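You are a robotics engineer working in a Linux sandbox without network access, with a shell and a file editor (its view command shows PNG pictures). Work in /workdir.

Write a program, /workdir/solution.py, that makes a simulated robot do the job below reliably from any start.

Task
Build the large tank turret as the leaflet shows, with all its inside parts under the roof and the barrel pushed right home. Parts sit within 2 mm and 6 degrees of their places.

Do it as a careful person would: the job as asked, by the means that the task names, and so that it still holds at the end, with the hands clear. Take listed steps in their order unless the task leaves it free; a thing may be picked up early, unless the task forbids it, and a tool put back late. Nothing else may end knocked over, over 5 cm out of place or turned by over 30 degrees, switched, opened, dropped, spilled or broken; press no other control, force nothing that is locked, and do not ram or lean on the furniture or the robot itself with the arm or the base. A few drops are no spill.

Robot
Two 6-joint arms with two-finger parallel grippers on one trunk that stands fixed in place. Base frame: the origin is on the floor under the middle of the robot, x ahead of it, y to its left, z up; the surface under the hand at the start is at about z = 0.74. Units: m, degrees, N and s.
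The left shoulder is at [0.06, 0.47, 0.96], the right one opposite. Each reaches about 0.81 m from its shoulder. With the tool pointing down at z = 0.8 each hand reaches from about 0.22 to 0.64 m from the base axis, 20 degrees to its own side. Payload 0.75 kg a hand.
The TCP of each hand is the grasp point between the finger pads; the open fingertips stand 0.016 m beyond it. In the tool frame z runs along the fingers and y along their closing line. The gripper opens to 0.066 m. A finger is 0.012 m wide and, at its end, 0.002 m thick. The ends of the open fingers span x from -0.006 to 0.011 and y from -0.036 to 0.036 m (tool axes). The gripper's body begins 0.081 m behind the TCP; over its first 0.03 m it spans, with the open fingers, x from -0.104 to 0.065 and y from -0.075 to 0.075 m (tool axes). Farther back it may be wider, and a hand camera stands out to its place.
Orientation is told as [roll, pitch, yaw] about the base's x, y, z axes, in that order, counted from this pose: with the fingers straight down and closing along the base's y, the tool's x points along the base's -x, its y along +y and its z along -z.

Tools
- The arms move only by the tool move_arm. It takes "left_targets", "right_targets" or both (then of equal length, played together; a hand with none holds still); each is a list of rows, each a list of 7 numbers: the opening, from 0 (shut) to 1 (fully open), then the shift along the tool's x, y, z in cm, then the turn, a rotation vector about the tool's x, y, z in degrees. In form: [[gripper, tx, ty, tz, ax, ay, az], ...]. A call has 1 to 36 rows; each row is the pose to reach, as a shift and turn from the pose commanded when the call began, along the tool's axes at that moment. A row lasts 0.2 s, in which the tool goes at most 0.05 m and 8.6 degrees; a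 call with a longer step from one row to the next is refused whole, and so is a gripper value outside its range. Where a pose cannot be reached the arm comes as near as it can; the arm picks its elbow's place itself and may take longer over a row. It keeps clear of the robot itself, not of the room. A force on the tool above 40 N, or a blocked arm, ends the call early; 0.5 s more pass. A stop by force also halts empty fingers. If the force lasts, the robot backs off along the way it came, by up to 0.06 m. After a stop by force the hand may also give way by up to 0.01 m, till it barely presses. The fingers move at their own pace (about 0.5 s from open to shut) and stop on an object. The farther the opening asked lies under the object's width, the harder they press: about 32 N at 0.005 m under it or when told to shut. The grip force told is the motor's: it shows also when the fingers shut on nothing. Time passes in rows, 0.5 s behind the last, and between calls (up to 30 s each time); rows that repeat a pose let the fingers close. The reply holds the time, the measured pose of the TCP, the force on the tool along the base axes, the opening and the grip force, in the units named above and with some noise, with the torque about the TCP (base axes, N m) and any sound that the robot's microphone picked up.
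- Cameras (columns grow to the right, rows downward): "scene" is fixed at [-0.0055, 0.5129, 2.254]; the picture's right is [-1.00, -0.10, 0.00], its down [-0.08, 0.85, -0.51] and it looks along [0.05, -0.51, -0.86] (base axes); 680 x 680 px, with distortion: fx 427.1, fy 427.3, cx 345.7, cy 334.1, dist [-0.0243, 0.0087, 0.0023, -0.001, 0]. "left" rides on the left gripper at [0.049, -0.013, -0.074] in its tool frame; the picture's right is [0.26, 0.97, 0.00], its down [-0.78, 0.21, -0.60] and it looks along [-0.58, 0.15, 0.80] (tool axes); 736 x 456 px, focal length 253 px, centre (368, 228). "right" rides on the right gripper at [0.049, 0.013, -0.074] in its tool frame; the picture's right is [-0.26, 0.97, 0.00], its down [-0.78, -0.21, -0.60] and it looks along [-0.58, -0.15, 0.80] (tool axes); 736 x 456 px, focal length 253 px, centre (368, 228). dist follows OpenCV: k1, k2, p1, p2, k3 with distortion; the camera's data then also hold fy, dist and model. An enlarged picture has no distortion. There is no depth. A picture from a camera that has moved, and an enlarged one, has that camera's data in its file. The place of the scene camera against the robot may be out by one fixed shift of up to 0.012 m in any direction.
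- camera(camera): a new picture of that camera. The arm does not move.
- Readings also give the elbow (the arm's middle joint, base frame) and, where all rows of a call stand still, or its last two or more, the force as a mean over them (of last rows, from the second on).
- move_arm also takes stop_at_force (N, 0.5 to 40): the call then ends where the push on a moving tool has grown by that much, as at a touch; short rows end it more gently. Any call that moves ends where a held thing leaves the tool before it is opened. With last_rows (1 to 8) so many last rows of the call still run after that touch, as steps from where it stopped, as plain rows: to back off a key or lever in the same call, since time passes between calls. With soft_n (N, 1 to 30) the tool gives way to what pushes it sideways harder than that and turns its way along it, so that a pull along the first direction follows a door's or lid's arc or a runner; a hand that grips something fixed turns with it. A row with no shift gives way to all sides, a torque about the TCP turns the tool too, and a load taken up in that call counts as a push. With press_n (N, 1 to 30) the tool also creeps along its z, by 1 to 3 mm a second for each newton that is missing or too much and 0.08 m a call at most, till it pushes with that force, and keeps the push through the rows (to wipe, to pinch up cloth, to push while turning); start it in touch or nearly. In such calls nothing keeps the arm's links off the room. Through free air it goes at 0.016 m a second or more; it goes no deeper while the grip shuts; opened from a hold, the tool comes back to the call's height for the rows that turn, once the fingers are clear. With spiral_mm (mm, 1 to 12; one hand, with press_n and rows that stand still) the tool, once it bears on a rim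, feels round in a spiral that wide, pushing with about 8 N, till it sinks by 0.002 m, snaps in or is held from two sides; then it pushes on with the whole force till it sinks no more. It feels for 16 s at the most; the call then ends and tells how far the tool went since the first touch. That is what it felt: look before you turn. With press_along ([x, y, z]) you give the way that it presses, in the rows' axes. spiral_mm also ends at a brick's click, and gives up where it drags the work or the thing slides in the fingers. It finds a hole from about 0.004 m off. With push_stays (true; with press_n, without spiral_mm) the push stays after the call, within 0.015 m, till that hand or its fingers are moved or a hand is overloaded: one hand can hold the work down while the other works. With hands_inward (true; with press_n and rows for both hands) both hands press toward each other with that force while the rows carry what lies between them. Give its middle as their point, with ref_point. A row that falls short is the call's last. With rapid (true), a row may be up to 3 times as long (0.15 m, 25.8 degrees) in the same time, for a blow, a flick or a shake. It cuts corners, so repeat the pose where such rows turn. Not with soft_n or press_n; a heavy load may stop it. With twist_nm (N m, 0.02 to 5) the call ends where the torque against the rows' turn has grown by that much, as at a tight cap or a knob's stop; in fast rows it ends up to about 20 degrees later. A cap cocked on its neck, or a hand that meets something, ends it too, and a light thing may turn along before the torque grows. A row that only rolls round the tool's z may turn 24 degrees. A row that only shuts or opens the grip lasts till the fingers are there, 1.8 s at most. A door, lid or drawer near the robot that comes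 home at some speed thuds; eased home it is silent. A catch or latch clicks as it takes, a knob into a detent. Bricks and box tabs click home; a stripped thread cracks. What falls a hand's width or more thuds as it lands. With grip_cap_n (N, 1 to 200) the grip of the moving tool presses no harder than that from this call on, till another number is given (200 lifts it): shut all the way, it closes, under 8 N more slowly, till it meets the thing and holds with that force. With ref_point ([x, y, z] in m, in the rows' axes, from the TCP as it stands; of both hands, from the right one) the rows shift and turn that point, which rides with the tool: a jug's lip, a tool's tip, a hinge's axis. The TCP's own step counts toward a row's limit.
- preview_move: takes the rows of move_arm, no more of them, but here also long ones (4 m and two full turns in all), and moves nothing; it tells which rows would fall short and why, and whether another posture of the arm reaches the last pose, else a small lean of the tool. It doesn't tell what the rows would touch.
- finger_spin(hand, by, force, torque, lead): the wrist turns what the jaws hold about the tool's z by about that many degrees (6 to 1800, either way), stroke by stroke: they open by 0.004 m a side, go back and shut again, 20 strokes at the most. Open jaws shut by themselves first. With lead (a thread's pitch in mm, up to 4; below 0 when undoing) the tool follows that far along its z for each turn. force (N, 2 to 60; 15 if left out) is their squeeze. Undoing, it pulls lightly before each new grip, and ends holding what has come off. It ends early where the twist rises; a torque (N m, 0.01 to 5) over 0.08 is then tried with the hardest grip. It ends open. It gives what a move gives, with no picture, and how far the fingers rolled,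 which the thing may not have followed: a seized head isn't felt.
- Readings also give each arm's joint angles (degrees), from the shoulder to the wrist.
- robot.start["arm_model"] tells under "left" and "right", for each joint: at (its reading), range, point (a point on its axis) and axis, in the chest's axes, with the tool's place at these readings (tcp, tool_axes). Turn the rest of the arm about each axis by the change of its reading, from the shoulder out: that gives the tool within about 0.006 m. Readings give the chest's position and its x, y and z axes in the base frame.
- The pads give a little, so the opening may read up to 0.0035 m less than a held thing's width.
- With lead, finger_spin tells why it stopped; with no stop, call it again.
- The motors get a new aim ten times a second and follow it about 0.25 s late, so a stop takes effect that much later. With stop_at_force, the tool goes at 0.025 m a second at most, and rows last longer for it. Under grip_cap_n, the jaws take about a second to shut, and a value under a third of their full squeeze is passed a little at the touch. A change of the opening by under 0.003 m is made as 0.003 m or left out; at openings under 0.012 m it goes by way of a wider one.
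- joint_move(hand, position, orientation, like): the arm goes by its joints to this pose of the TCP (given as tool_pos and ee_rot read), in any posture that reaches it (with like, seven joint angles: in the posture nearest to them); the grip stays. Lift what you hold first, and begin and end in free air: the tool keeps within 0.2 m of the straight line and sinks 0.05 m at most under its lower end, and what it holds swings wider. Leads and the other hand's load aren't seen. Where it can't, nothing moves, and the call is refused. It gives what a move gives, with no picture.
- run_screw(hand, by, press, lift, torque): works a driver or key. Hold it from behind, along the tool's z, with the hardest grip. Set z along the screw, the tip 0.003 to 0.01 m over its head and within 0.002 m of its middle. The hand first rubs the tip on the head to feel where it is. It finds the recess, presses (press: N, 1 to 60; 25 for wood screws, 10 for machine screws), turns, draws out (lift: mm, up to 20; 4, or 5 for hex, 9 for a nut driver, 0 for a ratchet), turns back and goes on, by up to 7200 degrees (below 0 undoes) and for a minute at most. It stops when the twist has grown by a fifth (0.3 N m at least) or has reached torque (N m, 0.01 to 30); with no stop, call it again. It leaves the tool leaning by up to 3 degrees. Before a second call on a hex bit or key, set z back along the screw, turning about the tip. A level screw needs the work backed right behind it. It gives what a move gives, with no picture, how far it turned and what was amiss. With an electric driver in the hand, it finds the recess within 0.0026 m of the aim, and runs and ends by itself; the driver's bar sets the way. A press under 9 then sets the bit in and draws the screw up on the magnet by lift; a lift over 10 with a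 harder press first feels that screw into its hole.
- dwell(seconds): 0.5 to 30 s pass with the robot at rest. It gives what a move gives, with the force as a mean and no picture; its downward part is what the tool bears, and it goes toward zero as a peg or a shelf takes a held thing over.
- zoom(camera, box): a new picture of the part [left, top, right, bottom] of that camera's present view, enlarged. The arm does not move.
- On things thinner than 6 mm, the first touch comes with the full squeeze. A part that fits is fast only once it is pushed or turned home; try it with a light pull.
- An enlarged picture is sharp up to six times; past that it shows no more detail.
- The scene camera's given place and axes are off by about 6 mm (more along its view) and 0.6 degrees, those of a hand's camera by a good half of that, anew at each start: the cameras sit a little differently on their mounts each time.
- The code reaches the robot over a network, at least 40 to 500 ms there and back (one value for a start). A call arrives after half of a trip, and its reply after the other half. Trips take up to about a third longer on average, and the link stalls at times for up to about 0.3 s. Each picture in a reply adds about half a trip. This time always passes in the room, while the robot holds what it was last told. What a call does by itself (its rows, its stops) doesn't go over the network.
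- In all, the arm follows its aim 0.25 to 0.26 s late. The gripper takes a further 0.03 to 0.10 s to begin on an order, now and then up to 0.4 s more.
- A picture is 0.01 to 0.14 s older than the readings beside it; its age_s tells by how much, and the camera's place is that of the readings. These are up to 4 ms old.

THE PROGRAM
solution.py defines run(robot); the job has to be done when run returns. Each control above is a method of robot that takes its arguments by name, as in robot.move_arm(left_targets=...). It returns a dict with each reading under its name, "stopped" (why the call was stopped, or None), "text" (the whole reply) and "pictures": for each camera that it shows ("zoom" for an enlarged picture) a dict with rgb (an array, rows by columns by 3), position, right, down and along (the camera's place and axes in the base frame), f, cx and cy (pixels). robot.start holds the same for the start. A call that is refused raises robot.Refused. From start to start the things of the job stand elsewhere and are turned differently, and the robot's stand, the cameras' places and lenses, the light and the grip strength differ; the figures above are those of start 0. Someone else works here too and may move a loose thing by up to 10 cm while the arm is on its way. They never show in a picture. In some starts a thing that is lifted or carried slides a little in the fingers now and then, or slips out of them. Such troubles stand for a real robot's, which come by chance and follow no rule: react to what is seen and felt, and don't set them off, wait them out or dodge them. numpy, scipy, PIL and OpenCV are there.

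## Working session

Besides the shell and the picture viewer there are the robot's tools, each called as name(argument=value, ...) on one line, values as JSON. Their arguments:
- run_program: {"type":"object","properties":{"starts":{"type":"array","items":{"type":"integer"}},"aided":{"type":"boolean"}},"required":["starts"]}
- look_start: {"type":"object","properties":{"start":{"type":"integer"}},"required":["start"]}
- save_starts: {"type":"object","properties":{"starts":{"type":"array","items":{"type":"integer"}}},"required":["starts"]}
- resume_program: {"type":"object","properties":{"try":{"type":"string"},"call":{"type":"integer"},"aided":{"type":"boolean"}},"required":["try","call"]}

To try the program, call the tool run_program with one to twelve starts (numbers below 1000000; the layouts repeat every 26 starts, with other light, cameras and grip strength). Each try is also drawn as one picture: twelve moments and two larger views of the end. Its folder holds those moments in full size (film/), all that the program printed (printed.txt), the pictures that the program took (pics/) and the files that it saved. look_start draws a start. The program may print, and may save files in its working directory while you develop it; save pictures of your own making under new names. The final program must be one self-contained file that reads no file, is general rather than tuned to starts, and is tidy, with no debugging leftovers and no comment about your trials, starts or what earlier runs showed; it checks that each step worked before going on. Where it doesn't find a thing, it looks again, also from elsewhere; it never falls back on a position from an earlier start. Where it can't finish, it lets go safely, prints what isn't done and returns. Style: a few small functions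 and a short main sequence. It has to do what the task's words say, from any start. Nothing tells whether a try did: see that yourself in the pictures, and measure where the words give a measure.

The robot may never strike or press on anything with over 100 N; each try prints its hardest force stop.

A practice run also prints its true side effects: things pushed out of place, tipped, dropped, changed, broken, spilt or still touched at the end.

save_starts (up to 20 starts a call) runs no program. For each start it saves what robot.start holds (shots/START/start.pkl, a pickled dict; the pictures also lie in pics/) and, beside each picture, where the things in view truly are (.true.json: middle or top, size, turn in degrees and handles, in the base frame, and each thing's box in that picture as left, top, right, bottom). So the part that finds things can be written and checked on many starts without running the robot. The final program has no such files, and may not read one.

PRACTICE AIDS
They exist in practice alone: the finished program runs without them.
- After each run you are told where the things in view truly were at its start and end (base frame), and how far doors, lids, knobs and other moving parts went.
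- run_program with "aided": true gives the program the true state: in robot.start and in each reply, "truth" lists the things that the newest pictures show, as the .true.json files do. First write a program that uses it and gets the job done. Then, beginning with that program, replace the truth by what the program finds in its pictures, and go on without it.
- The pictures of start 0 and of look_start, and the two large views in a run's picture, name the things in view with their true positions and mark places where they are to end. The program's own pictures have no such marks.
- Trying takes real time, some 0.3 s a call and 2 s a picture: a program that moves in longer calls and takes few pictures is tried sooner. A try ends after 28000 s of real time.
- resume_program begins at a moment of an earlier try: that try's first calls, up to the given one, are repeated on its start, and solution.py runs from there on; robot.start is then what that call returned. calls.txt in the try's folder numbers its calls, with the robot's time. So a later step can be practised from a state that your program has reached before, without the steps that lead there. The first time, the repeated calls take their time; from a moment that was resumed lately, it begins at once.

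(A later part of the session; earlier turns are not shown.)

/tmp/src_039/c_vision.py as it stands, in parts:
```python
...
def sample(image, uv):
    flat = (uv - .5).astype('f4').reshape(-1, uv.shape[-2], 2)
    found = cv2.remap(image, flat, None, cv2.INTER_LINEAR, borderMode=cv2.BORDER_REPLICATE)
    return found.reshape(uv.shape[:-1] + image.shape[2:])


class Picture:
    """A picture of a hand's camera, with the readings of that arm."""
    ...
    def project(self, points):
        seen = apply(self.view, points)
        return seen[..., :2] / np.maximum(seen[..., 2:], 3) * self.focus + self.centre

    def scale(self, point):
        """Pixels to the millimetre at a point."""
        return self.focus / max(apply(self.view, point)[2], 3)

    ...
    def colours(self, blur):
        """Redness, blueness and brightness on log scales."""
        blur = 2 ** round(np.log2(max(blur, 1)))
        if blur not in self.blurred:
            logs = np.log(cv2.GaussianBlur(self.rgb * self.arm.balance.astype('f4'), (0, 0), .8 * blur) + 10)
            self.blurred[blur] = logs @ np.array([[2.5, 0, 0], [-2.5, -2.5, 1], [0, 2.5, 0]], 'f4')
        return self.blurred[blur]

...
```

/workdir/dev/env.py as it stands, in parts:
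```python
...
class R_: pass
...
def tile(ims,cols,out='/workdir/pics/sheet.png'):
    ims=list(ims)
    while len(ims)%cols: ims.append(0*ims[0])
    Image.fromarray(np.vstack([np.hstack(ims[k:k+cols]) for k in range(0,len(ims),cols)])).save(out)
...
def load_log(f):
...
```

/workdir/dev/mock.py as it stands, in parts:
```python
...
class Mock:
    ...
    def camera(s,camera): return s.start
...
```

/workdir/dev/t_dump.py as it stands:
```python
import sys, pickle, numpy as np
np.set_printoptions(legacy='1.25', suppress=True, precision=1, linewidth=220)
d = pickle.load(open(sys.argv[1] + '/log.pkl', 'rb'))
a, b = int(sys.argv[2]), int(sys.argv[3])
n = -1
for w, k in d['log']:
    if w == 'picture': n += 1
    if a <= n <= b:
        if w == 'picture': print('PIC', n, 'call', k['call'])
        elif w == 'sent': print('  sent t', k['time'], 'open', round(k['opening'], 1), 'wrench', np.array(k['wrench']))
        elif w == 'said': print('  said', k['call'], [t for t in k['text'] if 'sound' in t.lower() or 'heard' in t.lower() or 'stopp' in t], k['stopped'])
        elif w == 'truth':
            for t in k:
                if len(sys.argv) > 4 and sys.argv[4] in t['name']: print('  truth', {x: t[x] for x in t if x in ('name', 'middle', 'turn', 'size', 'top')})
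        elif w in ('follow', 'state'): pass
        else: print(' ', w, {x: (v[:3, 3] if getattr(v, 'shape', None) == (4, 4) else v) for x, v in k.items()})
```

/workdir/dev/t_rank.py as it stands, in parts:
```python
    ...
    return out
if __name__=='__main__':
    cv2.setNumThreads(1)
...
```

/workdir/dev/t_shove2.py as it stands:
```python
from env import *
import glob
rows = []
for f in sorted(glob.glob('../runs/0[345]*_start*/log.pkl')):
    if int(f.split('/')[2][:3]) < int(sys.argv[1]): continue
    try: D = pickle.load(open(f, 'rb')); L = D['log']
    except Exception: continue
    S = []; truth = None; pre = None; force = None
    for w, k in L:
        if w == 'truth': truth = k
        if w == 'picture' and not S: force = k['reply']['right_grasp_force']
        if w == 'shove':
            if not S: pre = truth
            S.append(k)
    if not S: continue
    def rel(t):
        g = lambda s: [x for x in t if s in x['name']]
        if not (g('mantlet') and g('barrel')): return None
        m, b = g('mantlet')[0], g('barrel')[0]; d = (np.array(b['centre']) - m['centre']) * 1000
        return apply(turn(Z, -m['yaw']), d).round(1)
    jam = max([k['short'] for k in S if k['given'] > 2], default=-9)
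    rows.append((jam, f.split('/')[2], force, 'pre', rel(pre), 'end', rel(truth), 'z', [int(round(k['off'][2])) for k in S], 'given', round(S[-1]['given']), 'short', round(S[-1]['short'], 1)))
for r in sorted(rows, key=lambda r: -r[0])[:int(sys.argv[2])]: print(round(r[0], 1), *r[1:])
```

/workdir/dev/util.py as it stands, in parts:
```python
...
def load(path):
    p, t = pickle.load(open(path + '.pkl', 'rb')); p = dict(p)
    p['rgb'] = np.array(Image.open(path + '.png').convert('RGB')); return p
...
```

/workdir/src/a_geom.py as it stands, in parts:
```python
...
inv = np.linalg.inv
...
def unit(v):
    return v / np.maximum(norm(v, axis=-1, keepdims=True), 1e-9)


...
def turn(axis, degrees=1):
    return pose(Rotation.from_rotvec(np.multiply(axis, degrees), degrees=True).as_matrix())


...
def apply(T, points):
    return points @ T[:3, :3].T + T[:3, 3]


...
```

```bash
cd /workdir/dev; cat > mk_gap.py <<'EOF'
from env import *
out=[]
for f in sorted(glob.glob('../runs/0[34]*_start*/log.pkl')):
    if int(f.split('/')[2][:3])<34: continue
    try: arms,pics,notes,B=load_log(f)
    except Exception as e: print(f,e); continue
    for w,k,i in notes:
        if w=='check' and k['part']=='barrel':
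            p=pics[i]; t=dict(p.truth or [])
            g=None
            if 'mantlet' in t and 'barrel' in t:
                d=(np.array(t['barrel']['centre'])-t['mantlet']['centre'])*1000; g=apply(turn(Z,-t['shell']['yaw']),d) if 'shell' in t else None
            q=copy.copy(p); q.arm=R_(); q.arm.balance=p.arm.balance; q.blurred={}
            out.append((f.split('/')[2],i,{a:b for a,b in vars(q).items() if a!='arm'},p.arm.balance,k,g))
            print(f.split('/')[2],i,g,round(k['score'],2),(inv(k['was'])@k['T'])[:3,3],flush=True)
pickle.dump(out,open('gap.pkl','wb'))
EOF
time python3 mk_gap.py > gap.txt; wc -l gap.txt; awk '{print}' gap.txt | cut -c1-100 | head -130
```

```text
101 gap.txt
034_start12 108 [109.59   0.51  -7.  ] 0.31 [3.92 3.22 0.01]
034_start12 109 [109.59   0.51  -7.  ] 0.67 [-1.03  0.37 -0.2 ]
034_start14 115 [109.38  -1.11  -6.  ] 0.33 [1.5  0.77 0.03]
034_start15 104 [108.91  -0.63  -6.  ] 0.23 [ 0.73 -0.37  0.  ]
034_start16 111 [108.56  -0.1   -6.  ] 0.21 [ 0.69 -1.09  0.01]
034_start17 124 [109.11  -0.51  -7.  ] 0.25 [ 0.61 -0.99 -0.  ]
034_start18 104 [110.05  -0.18  -7.  ] 0.18 [ 1.26 -0.53 -0.03]
034_start20 106 [108.78   0.44  -7.  ] 0.17 [ 1.59 -0.18 -0.  ]
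034_start20 107 [108.78   0.44  -7.  ] 0.56 [-1.03  0.37 -0.25]
034_start23 104 [109.11  -0.51  -6.  ] 0.44 [ 2.05  0.81 -0.05]
034_start24 110 [109.33   0.1   -7.  ] 0.24 [2.28 0.24 0.05]
034_start3 120 [109.44   0.46  -6.  ] 0.25 [ 0.99 -0.7   0.04]
034_start5 113 [108.85  -0.82  -7.  ] 0.23 [ 1.43 -0.14  0.  ]
035_start26 127 [109.56  -1.08  -6.  ] 0.48 [ 0.25 -0.1  -0.04]
035_start27 120 [109.66   0.04  -3.  ] 0.55 [ 0.09  0.05 -0.06]
035_start28 101 [109.    -0.18  -6.  ] 0.66 [ 0.1   0.11 -0.07]
035_start30 106 [109.  -1.  -6.] 0.55 [ 0.2  -0.09 -0.09]
035_start32 105 [108.78  -0.3   -6.  ] 0.56 [ 0.26 -0.07 -0.04]
035_start33 104 [109.79  -0.48  -7.  ] 0.51 [ 0.34 -0.16 -0.14]
035_start34 120 [110.38  -1.13  -6.  ] 0.74 [ 0.26 -0.03 -0.09]
035_start35 104 [109.56  -0.79  -7.  ] 0.77 [ 0.1   0.17 -0.12]
035_start39 104 [109.02   0.1   -7.  ] 0.62 [ 0.07  0.19 -0.12]
035_start45 123 [108.91  -0.63  -6.  ] 0.46 [ 0.07  0.05 -0.02]
035_start47 110 [108.8   1.7  -7. ] 0.52 [ 0.41 -0.27 -0.14]
035_start48 138 [109.44   0.46  -6.  ] 0.74 [ 0.32 -0.08 -0.1 ]
036_start29 139 [109.44   0.46  -6.  ] 0.69 [ 0.21 -0.07 -0.06]
036_start31 113 [108.78   0.44  -7.  ] 0.73 [ 0.37 -0.34 -0.1 ]
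036_start36 120 [109.04   0.18  -7.  ] 0.68 [ 0.22  0.04 -0.15]
036_start37 115 [109.27   0.73  -6.  ] 0.47 [ 0.48 -0.34 -0.05]
036_start38 107 [109.66   0.19  -6.  ] 0.47 [ 0.22 -0.15 -0.01]
036_start42 128 [109.07  -0.96  -6.  ] 0.42 [ 0.28 -0.14 -0.05]
036_start43 108 [110.38   0.8   -6.  ] 0.69 [ 0.06  0.2  -0.11]
036_start44 122 [108.47  -0.51  -6.  ] 0.73 [-0.01  0.23 -0.07]
036_start49 120 [109.2    0.14  -6.  ] 0.68 [ 0.03  0.24 -0.1 ]
037_start40 101 [109.44   0.46  -6.  ] 0.8 [ 0.24 -0.01 -0.06]
037_start41 104 [109.77  -0.13  -6.  ] 0.45 [ 0.21 -0.15 -0.  ]
037_start46 104 [109.44   0.46  -6.  ] 0.71 [ 0.18 -0.08 -0.03]
037_start50 123 [109.66   0.04  -7.  ] 0.8 [ 0.12  0.14 -0.11]
037_start51 113 [109.  -0.  -7.] 0.54 [ 0.33 -0.3  -0.07]
037_start52 110 [109.66   0.19  -6.  ] 0.44 [ 0.05  0.06 -0.02]
037_start53 104 [109.79  -0.48  -7.  ] 0.66 [ 0.23 -0.21 -0.06]
037_start54 101 [109.56  -0.79  -6.  ] 0.59 [ 0.09  0.13 -0.07]
037_start55 105 [109.73  -1.15  -7.  ] 0.71 [ 0.2  -0.3  -0.14]
037_start56 108 [109.24  -0.73  -7.  ] 0.42 [-0.02  0.08 -0.05]
037_start57 113 [109.79  -0.48  -7.  ] 0.7 [ 0.47 -0.33 -0.15]
037_start58 101 [109.18  -0.84  -6.  ] 0.59 [ 0.09  0.11 -0.06]
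038_start59 106 [108.85  -0.82  -7.  ] 0.82 [ 0.26 -0.12 -0.07]
038_start60 113 [108.63  -1.15  -6.  ] 0.71 [ 0.33 -0.1  -0.08]
038_start61 104 [109.79  -0.48  -6.  ] 0.53 [ 0.14 -0.05 -0.07]
038_start62 123 [109.18  -0.81  -7.  ] 0.64 [ 0.58 -0.59 -0.1 ]
038_start63 113 [109.11  -0.51  -6.  ] 0.66 [-0.19  0.37 -0.06]
038_start64 107 [109.66   0.19  -6.  ] 0.48 [ 0.35 -0.34  0.02]
038_start65 104 [109.49  -0.88  -6.  ] 0.63 [ 0.32 -0.1  -0.1 ]
038_start66 101 [109.79  -0.48  -6.  ] 0.65 [ 0.14  0.01 -0.02]
038_start67 104 [109.29  -1.28  -6.  ] 0.42 [ 0.37 -0.28 -0.04]
038_start68 110 [109.07  -0.96  -6.  ] 0.48 [ 0.41 -0.35  0.  ]
038_start69 120 [109.43  -1.45  -7.  ] 0.55 [ 0.21 -0.13 -0.09]
038_start70 104 [108.78   0.44  -6.  ] 0.73 [ 0.2   0.05 -0.1 ]
039_start71 110 [108.9    1.27  -7.  ] 0.45 [ 0.13 -0.15 -0.02]
039_start72 104 [108.63  -1.15  -6.  ] 0.66 [ 0.03  0.13 -0.03]
039_start73 99 [109.79  -0.48  -6.  ] 0.68 [ 0.04  0.13 -0.05]
039_start74 119 [110.13  -1.42  -6.  ] 0.82 [ 0.24 -0.07 -0.06]
039_start75 108 [109.73  -1.15  -6.  ] 0.63 [-0.55  0.82 -0.08]
039_start76 110 [109.66   0.04  -7.  ] 0.82 [ 0.2  -0.03 -0.09]
039_start78 110 [109.18  -0.84  -6.  ] 0.46 [ 0.59 -0.49 -0.04]
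039_start79 104 [109.49  -0.88  -6.  ] 0.67 [ 0.24 -0.09 -0.12]
039_start80 101 [108.84   1.08  -6.  ] 0.72 [ 0.31 -0.09 -0.08]
039_start81 120 [109.56  -0.79  -6.  ] 0.68 [ 0.16 -0.13 -0.05]
039_start82 156 [110.     0.92  -6.  ] 0.49 [ 0.3  -0.14 -0.1 ]
040_start77 125 [109.  -1.  -7.] 0.44 [ 0.27 -0.2  -0.1 ]
040_start82 106 [109.  -1.  -7.] 0.5 [ 0.12 -0.01 -0.08]
040_start83 117 [109.11  -0.51  -7.  ] 0.55 [ 0.26 -0.13 -0.09]
040_start84 117 [108.91  -0.63  -6.  ] 0.51 [ 0.23 -0.09 -0.02]
040_start85 104 [109.2    0.14  -7.  ] 0.85 [ 0.31 -0.26 -0.04]
040_start87 120 [109.56  -0.79  -6.  ] 0.69 [ 0.18  0.02 -0.1 ]
040_start88 120 [109.33   0.1   -6.  ] 0.69 [ 0.03  0.17 -0.08]
040_start89 130 [109.73  -1.15  -6.  ] 0.71 [-0.07  0.23 -0.07]
040_start90 107 [110.06  -0.37  -6.  ] 0.62 [ 0.17  0.05 -0.06]
040_start91 106 [109.23  -1.18  -6.  ] 0.71 [-0.01  0.25 -0.1 ]
040_start92 101 [108.85  -0.82  -6.  ] 0.76 [ 0.01  0.11 -0.02]
043_start100 115 [108.84   1.08  -6.  ] 0.57 [ 0.13  0.01 -0.05]
043_start101 104 [109.2    0.14  -6.  ] 0.55 [ 0.2  -0.05 -0.1 ]
043_start102 114 [109.88  -0.29  -7.  ] 0.78 [ 0.41 -0.37 -0.07]
043_start103 115 [109.   -0.9  -7. ] 0.52 [ 0.29 -0.15 -0.12]
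043_start86 101 [109.42  -0.2   -6.  ] 0.75 [ 0.47 -0.24 -0.11]
043_start93 121 [109.12  -0.18  -6.  ] 0.4 [ 0.12 -0.03 -0.03]
043_start94 113 [109.18  -0.84  -6.  ] 0.47 [ 0.21 -0.11 -0.01]
043_start95 104 [109.43  -1.45  -7.  ] 0.51 [-0.    0.26 -0.09]
043_start96 121 [109.11  -0.51 -11.  ] 0.28 [-0.48  1.72  0.07]
043_start97 125 [109.42   0.41  -6.  ] 0.52 [ 0.11  0.04 -0.01]
043_start98 104 [109.1   -1.15  -7.  ] 0.54 [ 0.12  0.03 -0.07]
043_start99 98 [109.44   0.46  -6.  ] 0.7 [ 0.14  0.08 -0.09]
044_start104 179 [109.77  -0.13  -6.  ] 0.46 [ 0.23 -0.21  0.02]
044_start105 175 [109.02  -2.1   -7.  ] 0.5 [ 0.4  -0.32 -0.1 ]
044_start106 156 [108.85  -0.82  -6.  ] 0.7 [ 0.21 -0.06 -0.04]
044_start107 190 [109.48  -0.86  -7.  ] 0.76 [ 0.2  -0.55 -0.12]
044_start109 191 [115.1   -1.51  -9.  ] 0.66 [ 0.19 -0.03 -0.09]
044_start110 153 [109.17   1.06  -6.  ] 0.4 [ 0.21 -0.11 -0.04]
044_start112 159 [109.73  -1.15  -6.  ] 0.81 [ 0.3  -0.1  -0.07]
044_start113 159 [110.49  -0.43  -6.  ] 0.72 [ 0.54 -0.06 -0.14]
044_start122 169 [108.85  -0.82  -6.  ] 0.72 [ 0.24 -0.02 -0.08]
real	1m33.631s
user	1m31.623s
sys	0m1.935s
```

```bash
cd /workdir/dev; cat > t_gap.py <<'EOF'
from env import *
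def pictures():
    for name,i,v,bal,k,g in pickle.load(open('gap.pkl','rb')):
        if name<'035': continue
        p=Picture.__new__(Picture); vars(p).update(v); p.arm=R_(); p.arm.balance=bal
        yield name,p,k['was'],g
if __name__=='__main__':
    ims=[]
    for name,p,home,g in list(pictures())[-60:]:
        side=unit(np.cross(home[:3,2],p.camera[:3,3]-home[:3,3]))
        P=home[:3,3]+np.arange(-20,25,.2)[None,:,None]*home[:3,2]+np.arange(-14,14,.2)[:,None,None]*side
        im=(255*np.clip(sample(p.rgb,p.project(P))*p.arm.balance/255,0,1)**.7).astype('u1').copy()
        cv2.putText(im,name[1:3]+'_'+name[9:],(2,10),0,.35,(255,255,0)); im[-6:,100]=255
        ims.append(im)
    tile(ims,6)
EOF
python3 t_gap.py
```

```text
(no output)
```

View /workdir/pics/sheet.png

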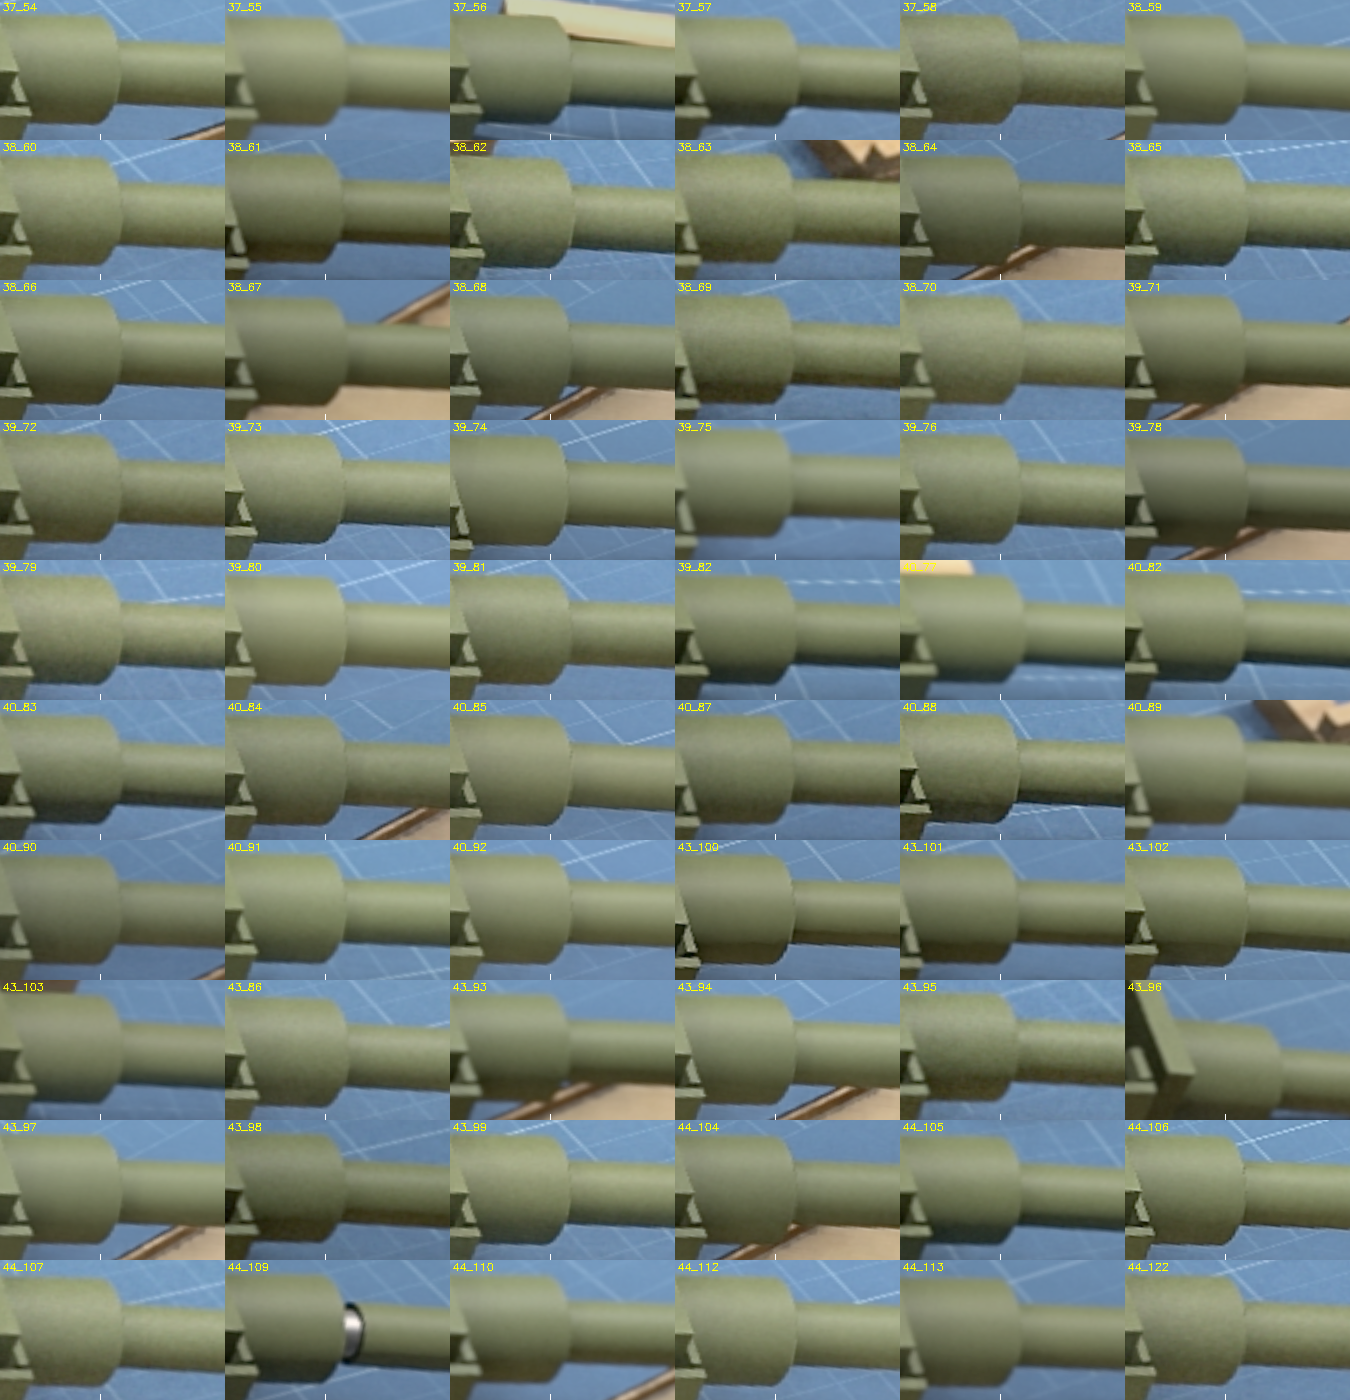

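```bash
cd /workdir/dev; cat > t_gap2.py <<'EOF'
from t_gap import *
for name,p,home,g in pictures():
    c=apply(inv(home),p.camera[:3,3]); ang=np.degrees(np.arctan2(c[2],np.hypot(c[0],c[1])))
    z=np.arange(-6,20,.25); toward=unit(c*[1,1,0])
    line=apply(home,4.5*toward+np.outer(z,Z))
    col=sample(p.colours(1),p.project(line)[None])[0]
    b=col[:,1]-np.median(col[:,1])
    print(name,'ang',round(ang),'scale',round(p.scale(home[:3,3]),1),'blue',round(np.median(col[:,1]),2),'max',round(b.max(),2),'len',(b>.3).sum()/4)
EOF
python3 t_gap2.py | sort -k9 -n -r | head -12; python3 t_gap2.py | awk '{print $3}' | sort -n | uniq -c
```

```text
043_start96 ang -23 scale 2.0 blue -0.62 max 0.84 len 9.5
044_start109 ang -24 scale 2.0 blue -0.81 max 0.78 len 4.25
039_start79 ang -24 scale 2.0 blue -0.82 max 0.1 len 0.0
039_start76 ang -24 scale 2.0 blue -0.83 max 0.1 len 0.0
038_start70 ang -24 scale 2.0 blue -0.82 max 0.1 len 0.0
043_start102 ang -24 scale 2.0 blue -0.86 max 0.09 len 0.0
038_start65 ang -24 scale 2.0 blue -0.85 max 0.09 len 0.0
044_start122 ang -23 scale 2.0 blue -0.82 max 0.08 len 0.0
043_start95 ang -23 scale 2.0 blue -0.94 max 0.08 len 0.0
039_start81 ang -23 scale 2.0 blue -0.86 max 0.08 len 0.0
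038_start61 ang -22 scale 2.0 blue -0.97 max 0.08 len 0.0
035_start30 ang -23 scale 2.0 blue -0.81 max 0.08 len 0.0
     39 -24
     34 -23
     10 -22
      5 -21
```

```bash
cd /workdir/dev; python3 t_dump.py ../runs/044_start109 183 192 | grep -v "said [0-9]* \[\] None" | cut -c1-210 | head -90
```

```text
PIC 183 call 863
  sight {'part': 'wide hatch', 'was': array([439.5, 203.6, 828.5]), 'T': array([439.5, 203.7, 828.5]), 'score': 0.5071395242521239, 'opening': 11.5}
  watch {'was': array([413.5, 211.1, 747.6]), 'T': array([413.4, 211.2, 748. ]), 'score': 0.6316303663519206}
  nudge {'miss': 1.1595511606715414}
  sent t 2000.5 open 11.5 wrench [-0.1  0.1 -0.6 -0.1 -0.1  0. ]
  nudge {'miss': 0.6701069924920275}
  sent t 2002.3 open 11.5 wrench [-3.   2.2 -1.7 -0.  -0.1 -0.1]
  nudge {'miss': 0.3980107452751536}
  sent t 2004.0 open 11.5 wrench [-2.   1.1 -2.2 -0.  -0.1  0. ]
  push {'lag': 3.725027987644239, 'off': array([ 1.5,  0.7, -3.7]), 'force': [-2.0, 1.1, -2.2]}
  sent t 2005.9 open 11.5 wrench [-2.  -0.3 -1.3  0.1 -0.  -0. ]
  push {'lag': 1.0083611186126973, 'off': array([-0.2,  0.4, -1. ]), 'force': [-2.0, -0.3, -1.3]}
  sent t 2007.5 open 11.5 wrench [ 3.5 -2.1  0.1  0.   0.  -0. ]
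  push {'lag': -0.7407433276281381, 'off': array([-0. ,  1.4,  0.7]), 'force': [3.5, -2.1, 0.1]}
  insert {'part': 'wide hatch', 'short': -0.7407433276281381}
  sent t 2009.5 open 18.5 wrench [-2.5  2.1 -1.  -0.1 -0.1 -0.1]
  sent t 2011.9 open 18.5 wrench [ 1.7 -2.1 -1.1  0.   0.1  0.1]
  sent t 2014.2 open 18.5 wrench [-6.6  4.5 -2.3 -0.1  0.  -0. ]
  sent t 2016.2 open 66.0 wrench [-3.4  3.  -1.3 -0.1 -0.  -0. ]
PIC 184 call 873
  watch {'was': array([413.4, 211.2, 748. ]), 'T': array([412.7, 210.9, 747.8]), 'score': 0.6128223986228858}
  check {'part': 'wide hatch', 'was': array([439.4, 203.5, 820.3]), 'T': array([439.6, 203.5, 820.5]), 'score': 0.4700483544344001, 'drift': 0.272610289573865}
  part {'part': 'barrel', 'call': 873}
  plan {'part': 'barrel', 'total': 2.7739881485703046}
  sent t 2022.9 open 66.0 wrench [ 1.5 -1.1 -0.5 -0.   0.1  0. ]
  sent t 2024.9 open 65.8 wrench [ 0.7  1.9  0.1 -0.1  0.1 -0. ]
  sent t 2030.5 open 65.8 wrench [-0.1 -1.3 -2.1  0.  -0.1  0.1]
PIC 185 call 877
  pick {'part': 'barrel', 'was': array([ 496. , -129.3,  754.3]), 'T': array([ 496.6, -128.7,  754.1]), 'score': 0.8298448672095475, 'grip': array([-12.9,   0. ,  43.3])}
  sent t 2033.0 open 28.0 wrench [ 1.7  1.  -1.9  0.1 -0.1 -0.1]
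  sent t 2035.5 open 28.0 wrench [ 0.7 -1.2 -1.  -0.1  0.   0. ]
  nudge {'miss': 1.9681489067260225}
  sent t 2037.5 open 28.0 wrench [-1.8 -0.8  0.6 -0.1  0.  -0. ]
  nudge {'miss': 0.6597826050985249}
  sent t 2039.5 open 28.0 wrench [ 1.1  0.5  0.4 -0.1  0.1  0.1]
  nudge {'miss': 0.8193113768649053}
  sent t 2041.5 open 11.5 wrench [ 0.4  1.7 -0.4 -0.1  0.1  0.1]
  gripped {'opening': 11.5, 'width': 12.299999999999999, 'miss': array([-1.2,  0.8, -0.3])}
  sent t 2043.5 open 11.5 wrench [-1.3 -1.7 -2.5  0.1 -0.1  0. ]
PIC 186 call 884
  sight {'part': 'barrel', 'was': array([ 495.1, -127.7,  770.7]), 'T': array([ 495.2, -127.8,  771. ]), 'score': 0.8066298181374159, 'opening': 11.5}
  sent t 2047.0 open 11.5 wrench [-2.9 -3.5 -1.3 -0.  -0.   0. ]
  sent t 2051.4 open 11.5 wrench [-0.1  0.9 -0.3 -0.1  0.  -0.1]
  sent t 2054.3 open 11.5 wrench [-0.6 -1.3 -1.7  0.1 -0.1  0.1]
  sent t 2057.6 open 66.0 wrench [ 2.1 -2.7 -1.3  0.   0.1  0. ]
PIC 187 call 889
  watch {'was': array([412.7, 210.9, 747.8]), 'T': array([412.7, 210.9, 746.8]), 'score': 0.3754851955818685}
  sent t 2062.5 open 66.0 wrench [ 2.2  0.6 -1.2 -0.   0.1 -0.1]
PIC 188 call 891
  watch {'was': array([412.7, 210.9, 746.8]), 'T': array([412.3, 210. , 747.9]), 'score': 0.5141302147941843}
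  sight {'part': 'barrel', 'was': array([359.4,  53.2, 773.5]), 'T': array([358.3,  52.1, 773.8]), 'score': 0.41444480616760915, 'opening': 11.5}
  sent t 2065.2 open 11.5 wrench [-3.6 -4.5 -1.6  0.1 -0.1  0.1]
  sent t 2069.5 open 66.0 wrench [ 0.5 -2.6 -1.8 -0.1 -0.1  0. ]
PIC 189 call 894
  watch {'was': array([412.3, 210. , 747.9]), 'T': array([412.1, 210.7, 746.9]), 'score': 0.3569762017936289}
  sent t 2074.2 open 66.0 wrench [-3.4  0.7 -1.6 -0.1 -0.1  0. ]
PIC 190 call 896
  watch {'was': array([412.1, 210.7, 746.9]), 'T': array([413.1, 209.8, 748.1]), 'score': 0.5181919857874793}
  sight {'part': 'barrel', 'was': array([359.8,  60.2, 772.7]), 'T': array([360.2,  59.9, 772.9]), 'score': 0.3954627122796208, 'opening': 11.5}
  sent t 2076.7 open 22.0 wrench [-1.2  0.7  0.6  0.2  0.  -0.1]
  sent t 2079.0 open 22.0 wrench [ 4.1 -0.8 -1.1  0.1 -0.1 -0.1]
  sent t 2082.0 open 22.0 wrench [-1.4  1.3 -0.4 -0.1  0.   0. ]
  sent t 2084.2 open 22.0 wrench [ 5.7 -2.  -2.9 -0.1 -0.1  0.1]
  nudge {'miss': 1.645178453444123}
  sent t 2086.2 open 22.0 wrench [-1.6  0.   0.2  0.1 -0.1 -0. ]
  nudge {'miss': 1.5725437497542165}
  sent t 2088.1 open 22.0 wrench [ 3.  -0.2 -1.  -0.1  0.1 -0.1]
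  nudge {'miss': 1.4345471144902853}
  sent t 2089.9 open 22.0 wrench [ 2.5  0.2 -0.9 -0.1  0.1  0. ]
  nudge {'miss': 1.151853329255307}
  nudge {'miss': 2.4382878981745013}
  sent t 2092.0 open 11.5 wrench [ 2.8  7.9 -1.3 -0.1  0.  -0.1]
  nudge {'miss': 3.1493044587916774}
  sent t 2094.2 open 11.5 wrench [ 2.7  3.8 -1.5  0.  -0.1  0.1]
  nudge {'miss': 2.4761313968270806}
  sent t 2096.0 open 11.5 wrench [-0.5  0.5 -0.5 -0.  -0.1  0. ]
  nudge {'miss': 1.813178666513895}
  sent t 2097.8 open 11.5 wrench [ 1.4  3.2 -1.3  0.  -0.1  0. ]
  nudge {'miss': 0.9847495114804109}
  sent t 2099.7 open 11.5 wrench [ 0.7  0.4 -1.6  0.1 -0.1  0. ]
  nudge {'miss': 1.0068223437001258}
  sent t 2101.5 open 11.5 wrench [ 2.5  5.5 -1.4 -0.  -0.   0.1]
  nudge {'miss': 0.8563045741341937}
  nudge {'miss': 1.4461732771187628}
  sent t 2103.3 open 11.5 wrench [ 4.9  7.6 -0.8 -0.1  0.   0. ]
  nudge {'miss': 1.5366228491207141}
  sent t 2105.3 open 11.5 wrench [ 1.8  2.3 -0.5  0.1  0.1 -0. ]
  nudge {'miss': 1.482981777206529}
  sent t 2107.2 open 11.5 wrench [ 1.7  4.8 -0.8 -0.1  0.  -0.1]
  nudge {'miss': 1.4022761909063215}
```

```bash
cd /workdir/dev; python3 t_dump.py ../runs/044_start109 190 192 | grep -v "said [0-9]* \[\] None" | cut -c1-170 | tail -n +28 | head -70; cat t_shove.py; python3 t_shove2.py 35 14
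```

```text
  nudge {'miss': 1.4461732771187628}
  sent t 2103.3 open 11.5 wrench [ 4.9  7.6 -0.8 -0.1  0.   0. ]
  nudge {'miss': 1.5366228491207141}
  sent t 2105.3 open 11.5 wrench [ 1.8  2.3 -0.5  0.1  0.1 -0. ]
  nudge {'miss': 1.482981777206529}
  sent t 2107.2 open 11.5 wrench [ 1.7  4.8 -0.8 -0.1  0.  -0.1]
  nudge {'miss': 1.4022761909063215}
  sent t 2109.0 open 11.5 wrench [ 4.7  9.7 -1.8 -0.2  0.1  0. ]
  nudge {'miss': 1.3751983123201283}
  sent t 2110.8 open 11.5 wrench [ 0.4  0.2 -1.9  0.1 -0.2  0. ]
  nudge {'miss': 1.408677951678435}
  sent t 2112.6 open 11.5 wrench [ 2.8  6.4 -0.8 -0.1  0.   0. ]
  nudge {'miss': 1.408677951678435}
  sent t 2114.3 open 11.5 wrench [-0.7  0.4 -1.2  0.  -0.1  0.1]
  nudge {'miss': 1.4365190137784734}
  sent t 2116.1 open 11.5 wrench [ 3.3  5.5 -0.7 -0.1  0.  -0. ]
  nudge {'miss': 1.6989031893098556}
  sent t 2118.0 open 11.5 wrench [-1.7 -2.  -0.9  0.1 -0.1  0. ]
  nudge {'miss': 1.477467762010323}
  sent t 2119.8 open 11.5 wrench [ 5.   7.9 -1.3 -0.1  0.   0. ]
  nudge {'miss': 1.7360797164705417}
  sent t 2121.8 open 11.5 wrench [-0.4  0.4 -0.7 -0.1  0.1 -0. ]
  nudge {'miss': 2.9273268290201173}
  sent t 2124.0 open 11.5 wrench [ 0.4  0.7 -0.5 -0.1  0.1  0. ]
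  nudge {'miss': 2.6174433898386273}
  sent t 2129.0 open 11.5 wrench [-3.1 -6.6  1.3 -0.1  0.1 -0. ]
  nudge {'miss': 1.9318237691046518}
  sent t 2131.0 open 11.5 wrench [ 1.9  3.3  0.2 -0.1  0.  -0. ]
  nudge {'miss': 0.5164645071595997}
  sent t 2132.9 open 11.5 wrench [-0.6 -0.2 -0.7 -0.1  0.  -0. ]
  shove {'back': 18.0558902416072, 'given': -0.34578160819937304, 'short': 18.92687191748557, 'off': array([-1. , -0.9, -2.1])}
  sent t 2135.1 open 11.5 wrench [ 4.4  7.  -0.1 -0.1  0.1  0. ]
  shove {'back': 14.055890241607202, 'given': -0.34578160819937304, 'short': 14.349779536065585, 'off': array([-1. , -0.3, -1.7])}
  sent t 2137.1 open 11.5 wrench [-1.7 -4.4  0.1 -0.2  0.1  0. ]
  sent t 2140.7 open 11.5 wrench [ 6.4 12.6  0.3 -0.2  0.1 -0.1]
  shove {'back': 10.055890241607202, 'given': 0.7586287931464433, 'short': 13.592674791781675, 'off': array([-0.3, -2.7, -4.7])}
  sent t 2143.1 open 11.5 wrench [ 5.5 10.2  0.1 -0.2  0.2 -0.1]
  sent t 2146.6 open 11.5 wrench [-2.7 -5.3 -1.   0.1 -0.1  0. ]
  shove {'back': 6.055890241607202, 'given': 2.4067267252387974, 'short': 12.450375378593115, 'off': array([-0.2, -4. , -4.4])}
  sent t 2149.0 open 11.5 wrench [ -6.6 -14.2   0.3   0.1  -0.1  -0.1]
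  sent t 2152.7 open 11.5 wrench [-0.1 -1.   0.7 -0.3  0.1 -0.1]
  shove {'back': 2.0558902416072016, 'given': 4.846828903607337, 'short': 11.274084970971655, 'off': array([ 0.2, -4.5, -2.8])}
  sent t 2155.3 open 11.5 wrench [ 3.1  4.2  2.  -0.3  0.2 -0. ]
  sent t 2158.8 open 11.5 wrench [ 0.4 -2.3 -0.1 -0.2  0.  -0.1]
  shove {'back': -1.9441097583927984, 'given': 7.540262038659071, 'short': 10.48096108704456, 'off': array([ 0.8, -5.2, -2.8])}
  sent t 2161.4 open 11.5 wrench [ -5.7 -11.3   0.5  -0.    0.1  -0. ]
  sent t 2165.0 open 11.5 wrench [ -5.4 -10.    0.9   0.   -0.2  -0.1]
  shove {'back': -5.944109758392798, 'given': 9.648487241556113, 'short': 9.530524375433453, 'off': array([ 1. , -6.2, -3.3])}
  sent t 2167.8 open 11.5 wrench [-1.9 -4.5  1.9 -0.4  0.1 -0.1]
  sent t 2171.4 open 11.5 wrench [ 6.9 10.9  1.4 -0.3  0.1 -0. ]
  shove {'back': -9.944109758392798, 'given': 10.91134754104936, 'short': 7.730768060294672, 'off': array([ 1.3, -7.3, -3.6])}
  sent t 2174.3 open 11.5 wrench [-2.3 -6.9  2.7 -0.1  0.   0.1]
  sent t 2177.8 open 11.5 wrench [ 1.5  0.8  2.7 -0.4  0.2 -0.1]
  shove {'back': -13.944109758392798, 'given': 13.817075002136095, 'short': 6.539031831754018, 'off': array([ 1.8, -7.3, -3.2])}
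  sent t 2180.8 open 11.5 wrench [ -7.  -12.    1.7  -0.1   0.    0. ]
  sent t 2184.4 open 11.5 wrench [ 0.5 -1.7  2.1 -0.4  0.  -0. ]
  shove {'back': -17.9441097583928, 'given': 16.17038694576212, 'short': 5.437774869430843, 'off': array([ 1.7, -7.9, -3.6])}
  sent t 2187.4 open 11.8 wrench [ 6.   8.6  6.5 -0.4  0.2  0.1]
  sent t 2191.3 open 11.5 wrench [ 4.1  7.   3.  -0.2  0.1  0. ]
  shove {'back': -21.9441097583928, 'given': 17.677250509183025, 'short': 1.980264567726195, 'off': array([ 2.8, -7.3, -4.3])}
  sent t 2194.3 open 11.5 wrench [ 0.9 -1.8  2.2 -0.4  0.2  0.1]
  sent t 2197.9 open 11.5 wrench [ 7.8 11.   1.7 -0.3  0.1  0.1]
  shove {'back': -25.9441097583928, 'given': 17.80432054828308, 'short': 0.11989728057107385, 'off': array([ 2.4, -9.2, -5. ])}
  sent t 2199.5 open 11.5 wrench [ 1.8  3.1  1.2  0.1 -0.1  0. ]
  sent t 2201.7 open 22.0 wrench [-3.7  1.4  0.1 -0.1 -0.1  0. ]
  sent t 2204.1 open 22.0 wrench [ 6.9 -2.  -0.9  0.1  0.1 -0. ]
  sent t 2209.3 open 22.0 wrench [ 0.7  0.9 -0.9 -0.1  0.1 -0.1]
  sent t 2211.2 open 18.5 wrench [ 1.   1.8 -1.5  0.  -0.1  0.1]
  sent t 2213.4 open 18.5 wrench [ 6.6 12.3 -0.7 -0.1  0.   0. ]
  sent t 2215.6 open 18.5 wrench [-2.4 -3.3 -0.4  0.1  0.   0. ]
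from env import *
import glob
rows = []
for f in sorted(glob.glob('../runs/0[34]*_start*/log.pkl')):
    if int(f.split('/')[2][:3]) < 35: continue
    try: D = pickle.load(open(f, 'rb')); L = D['log']
    except Exception: continue
    if not D['cal']: continue
    off = D['cal'][1][1][0]
    worst = None; sent = None; chk = []; last = None; grip = None
    for w, k in L:
        if w == 'pick': g = k['grip']
        if w == 'sent' and k['side'] == 'right': sent = k
        if w == 'shove':
            q = sent['command'] - off; s = np.minimum(q - JOINT_LOW, JOINT_HIGH - q)
            if worst is None or s.min() < worst[0]: worst = (s.min(), s.argmin(), q, k['back'], g)
        if w == 'check' and k['part'] == 'barrel': chk.append((round(k['score'], 2), round(k['drift'], 1)))
    if worst: rows.append((worst[0], f.split('/')[2], worst, chk))
for r in sorted(rows, key=lambda r: r[0])[:14]: print(r[1], round(r[0], 1), r[2][1], r[2][2].round(0), round(r[2][3]), r[2][4][:3, 2].round(2), r[3])
print(np.quantile([r[0] for r in rows], [.1, .25, .5, .75]))
print(sorted((c, r[1]) for r in rows for c in r[3])[:12])
print(sorted((c[::-1], r[1]) for r in rows for c in r[3])[-8:])
25.0 035_start47 32.8 pre [141.1  -1.8   0. ] end [108.8   1.7  -7. ] z [-1, -4, -5, -6, -2, -4, -4, -6, -2, -4, -5, -7, 2, 1, 1, 2, 1, 3, 2, -1, -2, -2] given 9 short -0.4
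24.8 035_start32 31.0 pre [139.8  -0.1  -1. ] end [108.8  -0.3  -6. ] z [-1, -4, -5, -6, 0, 0, 1, 0, 0, 1, -1, -1, -2, -2] given 12 short 0.8
24.3 037_start56 32.5 pre [141.4   1.5   1. ] end [109.2  -0.7  -7. ] z [-6, -8, -7, 0, 1, 1, 1, 2, 2, -2, -2, -2] given 1 short -0.4
23.0 043_start102 19.8 pre [139.    0.6  -2. ] end [109.9  -0.3  -7. ] z [-6, -7, -9, -8, 2, 2, 1, 4, 5, 1, -2, -3, -2] given 9 short 0.7
12.5 044_start109 21.2 pre [143.3  -1.4  -4. ] end [115.1  -1.5  -9. ] z [-2, -2, -5, -4, -3, -3, -3, -4, -3, -4, -4, -5] given 18 short 0.1
10.5 043_start96 19.4 pre [141.5  -0.3  -3. ] end [109.1  -0.5 -11. ] z [1, 0, 1, 0, -1, 0, -1, 0, -2, -2, -1, -1, 0, -5, -7, -7, -7, -5, -6, -7, -8, 2, 2, 3, 4, 0, 0, 0, -5, -7, -6, -7] given 10 short -2.2
8.5 035_start48 32.0 pre [140.5   0.   -1. ] end [109.4   0.5  -6. ] z [-1, 0, -3, -1, -3, -3, -3, -3, -3, -3] given 10 short -0.3
6.2 037_start51 20.5 pre [139.   -0.6   0. ] end [109.  -0.  -7.] z [-2, 1, -1, -2, -2, -3, -3, -4, -4, -3, -4, -4] given 10 short -1.7
4.2 036_start43 25.0 pre [140.5   0.   -1. ] end [110.4   0.8  -6. ] z [0, 0, -1, 0, 0, -1, -2, -1, -1] given 10 short 0.7
3.9 039_start75 33.1 pre [140.1  -1.5  -3. ] end [109.7  -1.1  -6. ] z [1, 1, 0, -1, 0, 0, 0, -1, -1, -1] given 11 short 0.0
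3.7 037_start50 28.9 pre [139.1   0.2   0. ] end [109.7   0.   -7. ] z [-4, -1, -1, -3, -2, -2, -3, -2, -3] given 8 short -1.2
3.2 040_start92 33.0 pre [139.3  -0.1  -1. ] end [108.8  -0.8  -6. ] z [-1, -1, -1, -2, -1, -2, -2, -2, -2, -3, -3] given 14 short -1.6
3.0 039_start80 20.8 pre [138.2   2.7  -2. ] end [108.8   1.1  -6. ] z [0, -1, 0, 0, -1, -1, -1, -2, -2, -2] given 12 short -0.9
2.5 039_start74 22.0 pre [140.2   0.3  -1. ] end [110.1  -1.4  -6. ] z [0, -1, -1, -1, -1, -1, -2, -2, -2, -2] given 11 short -0.5
```

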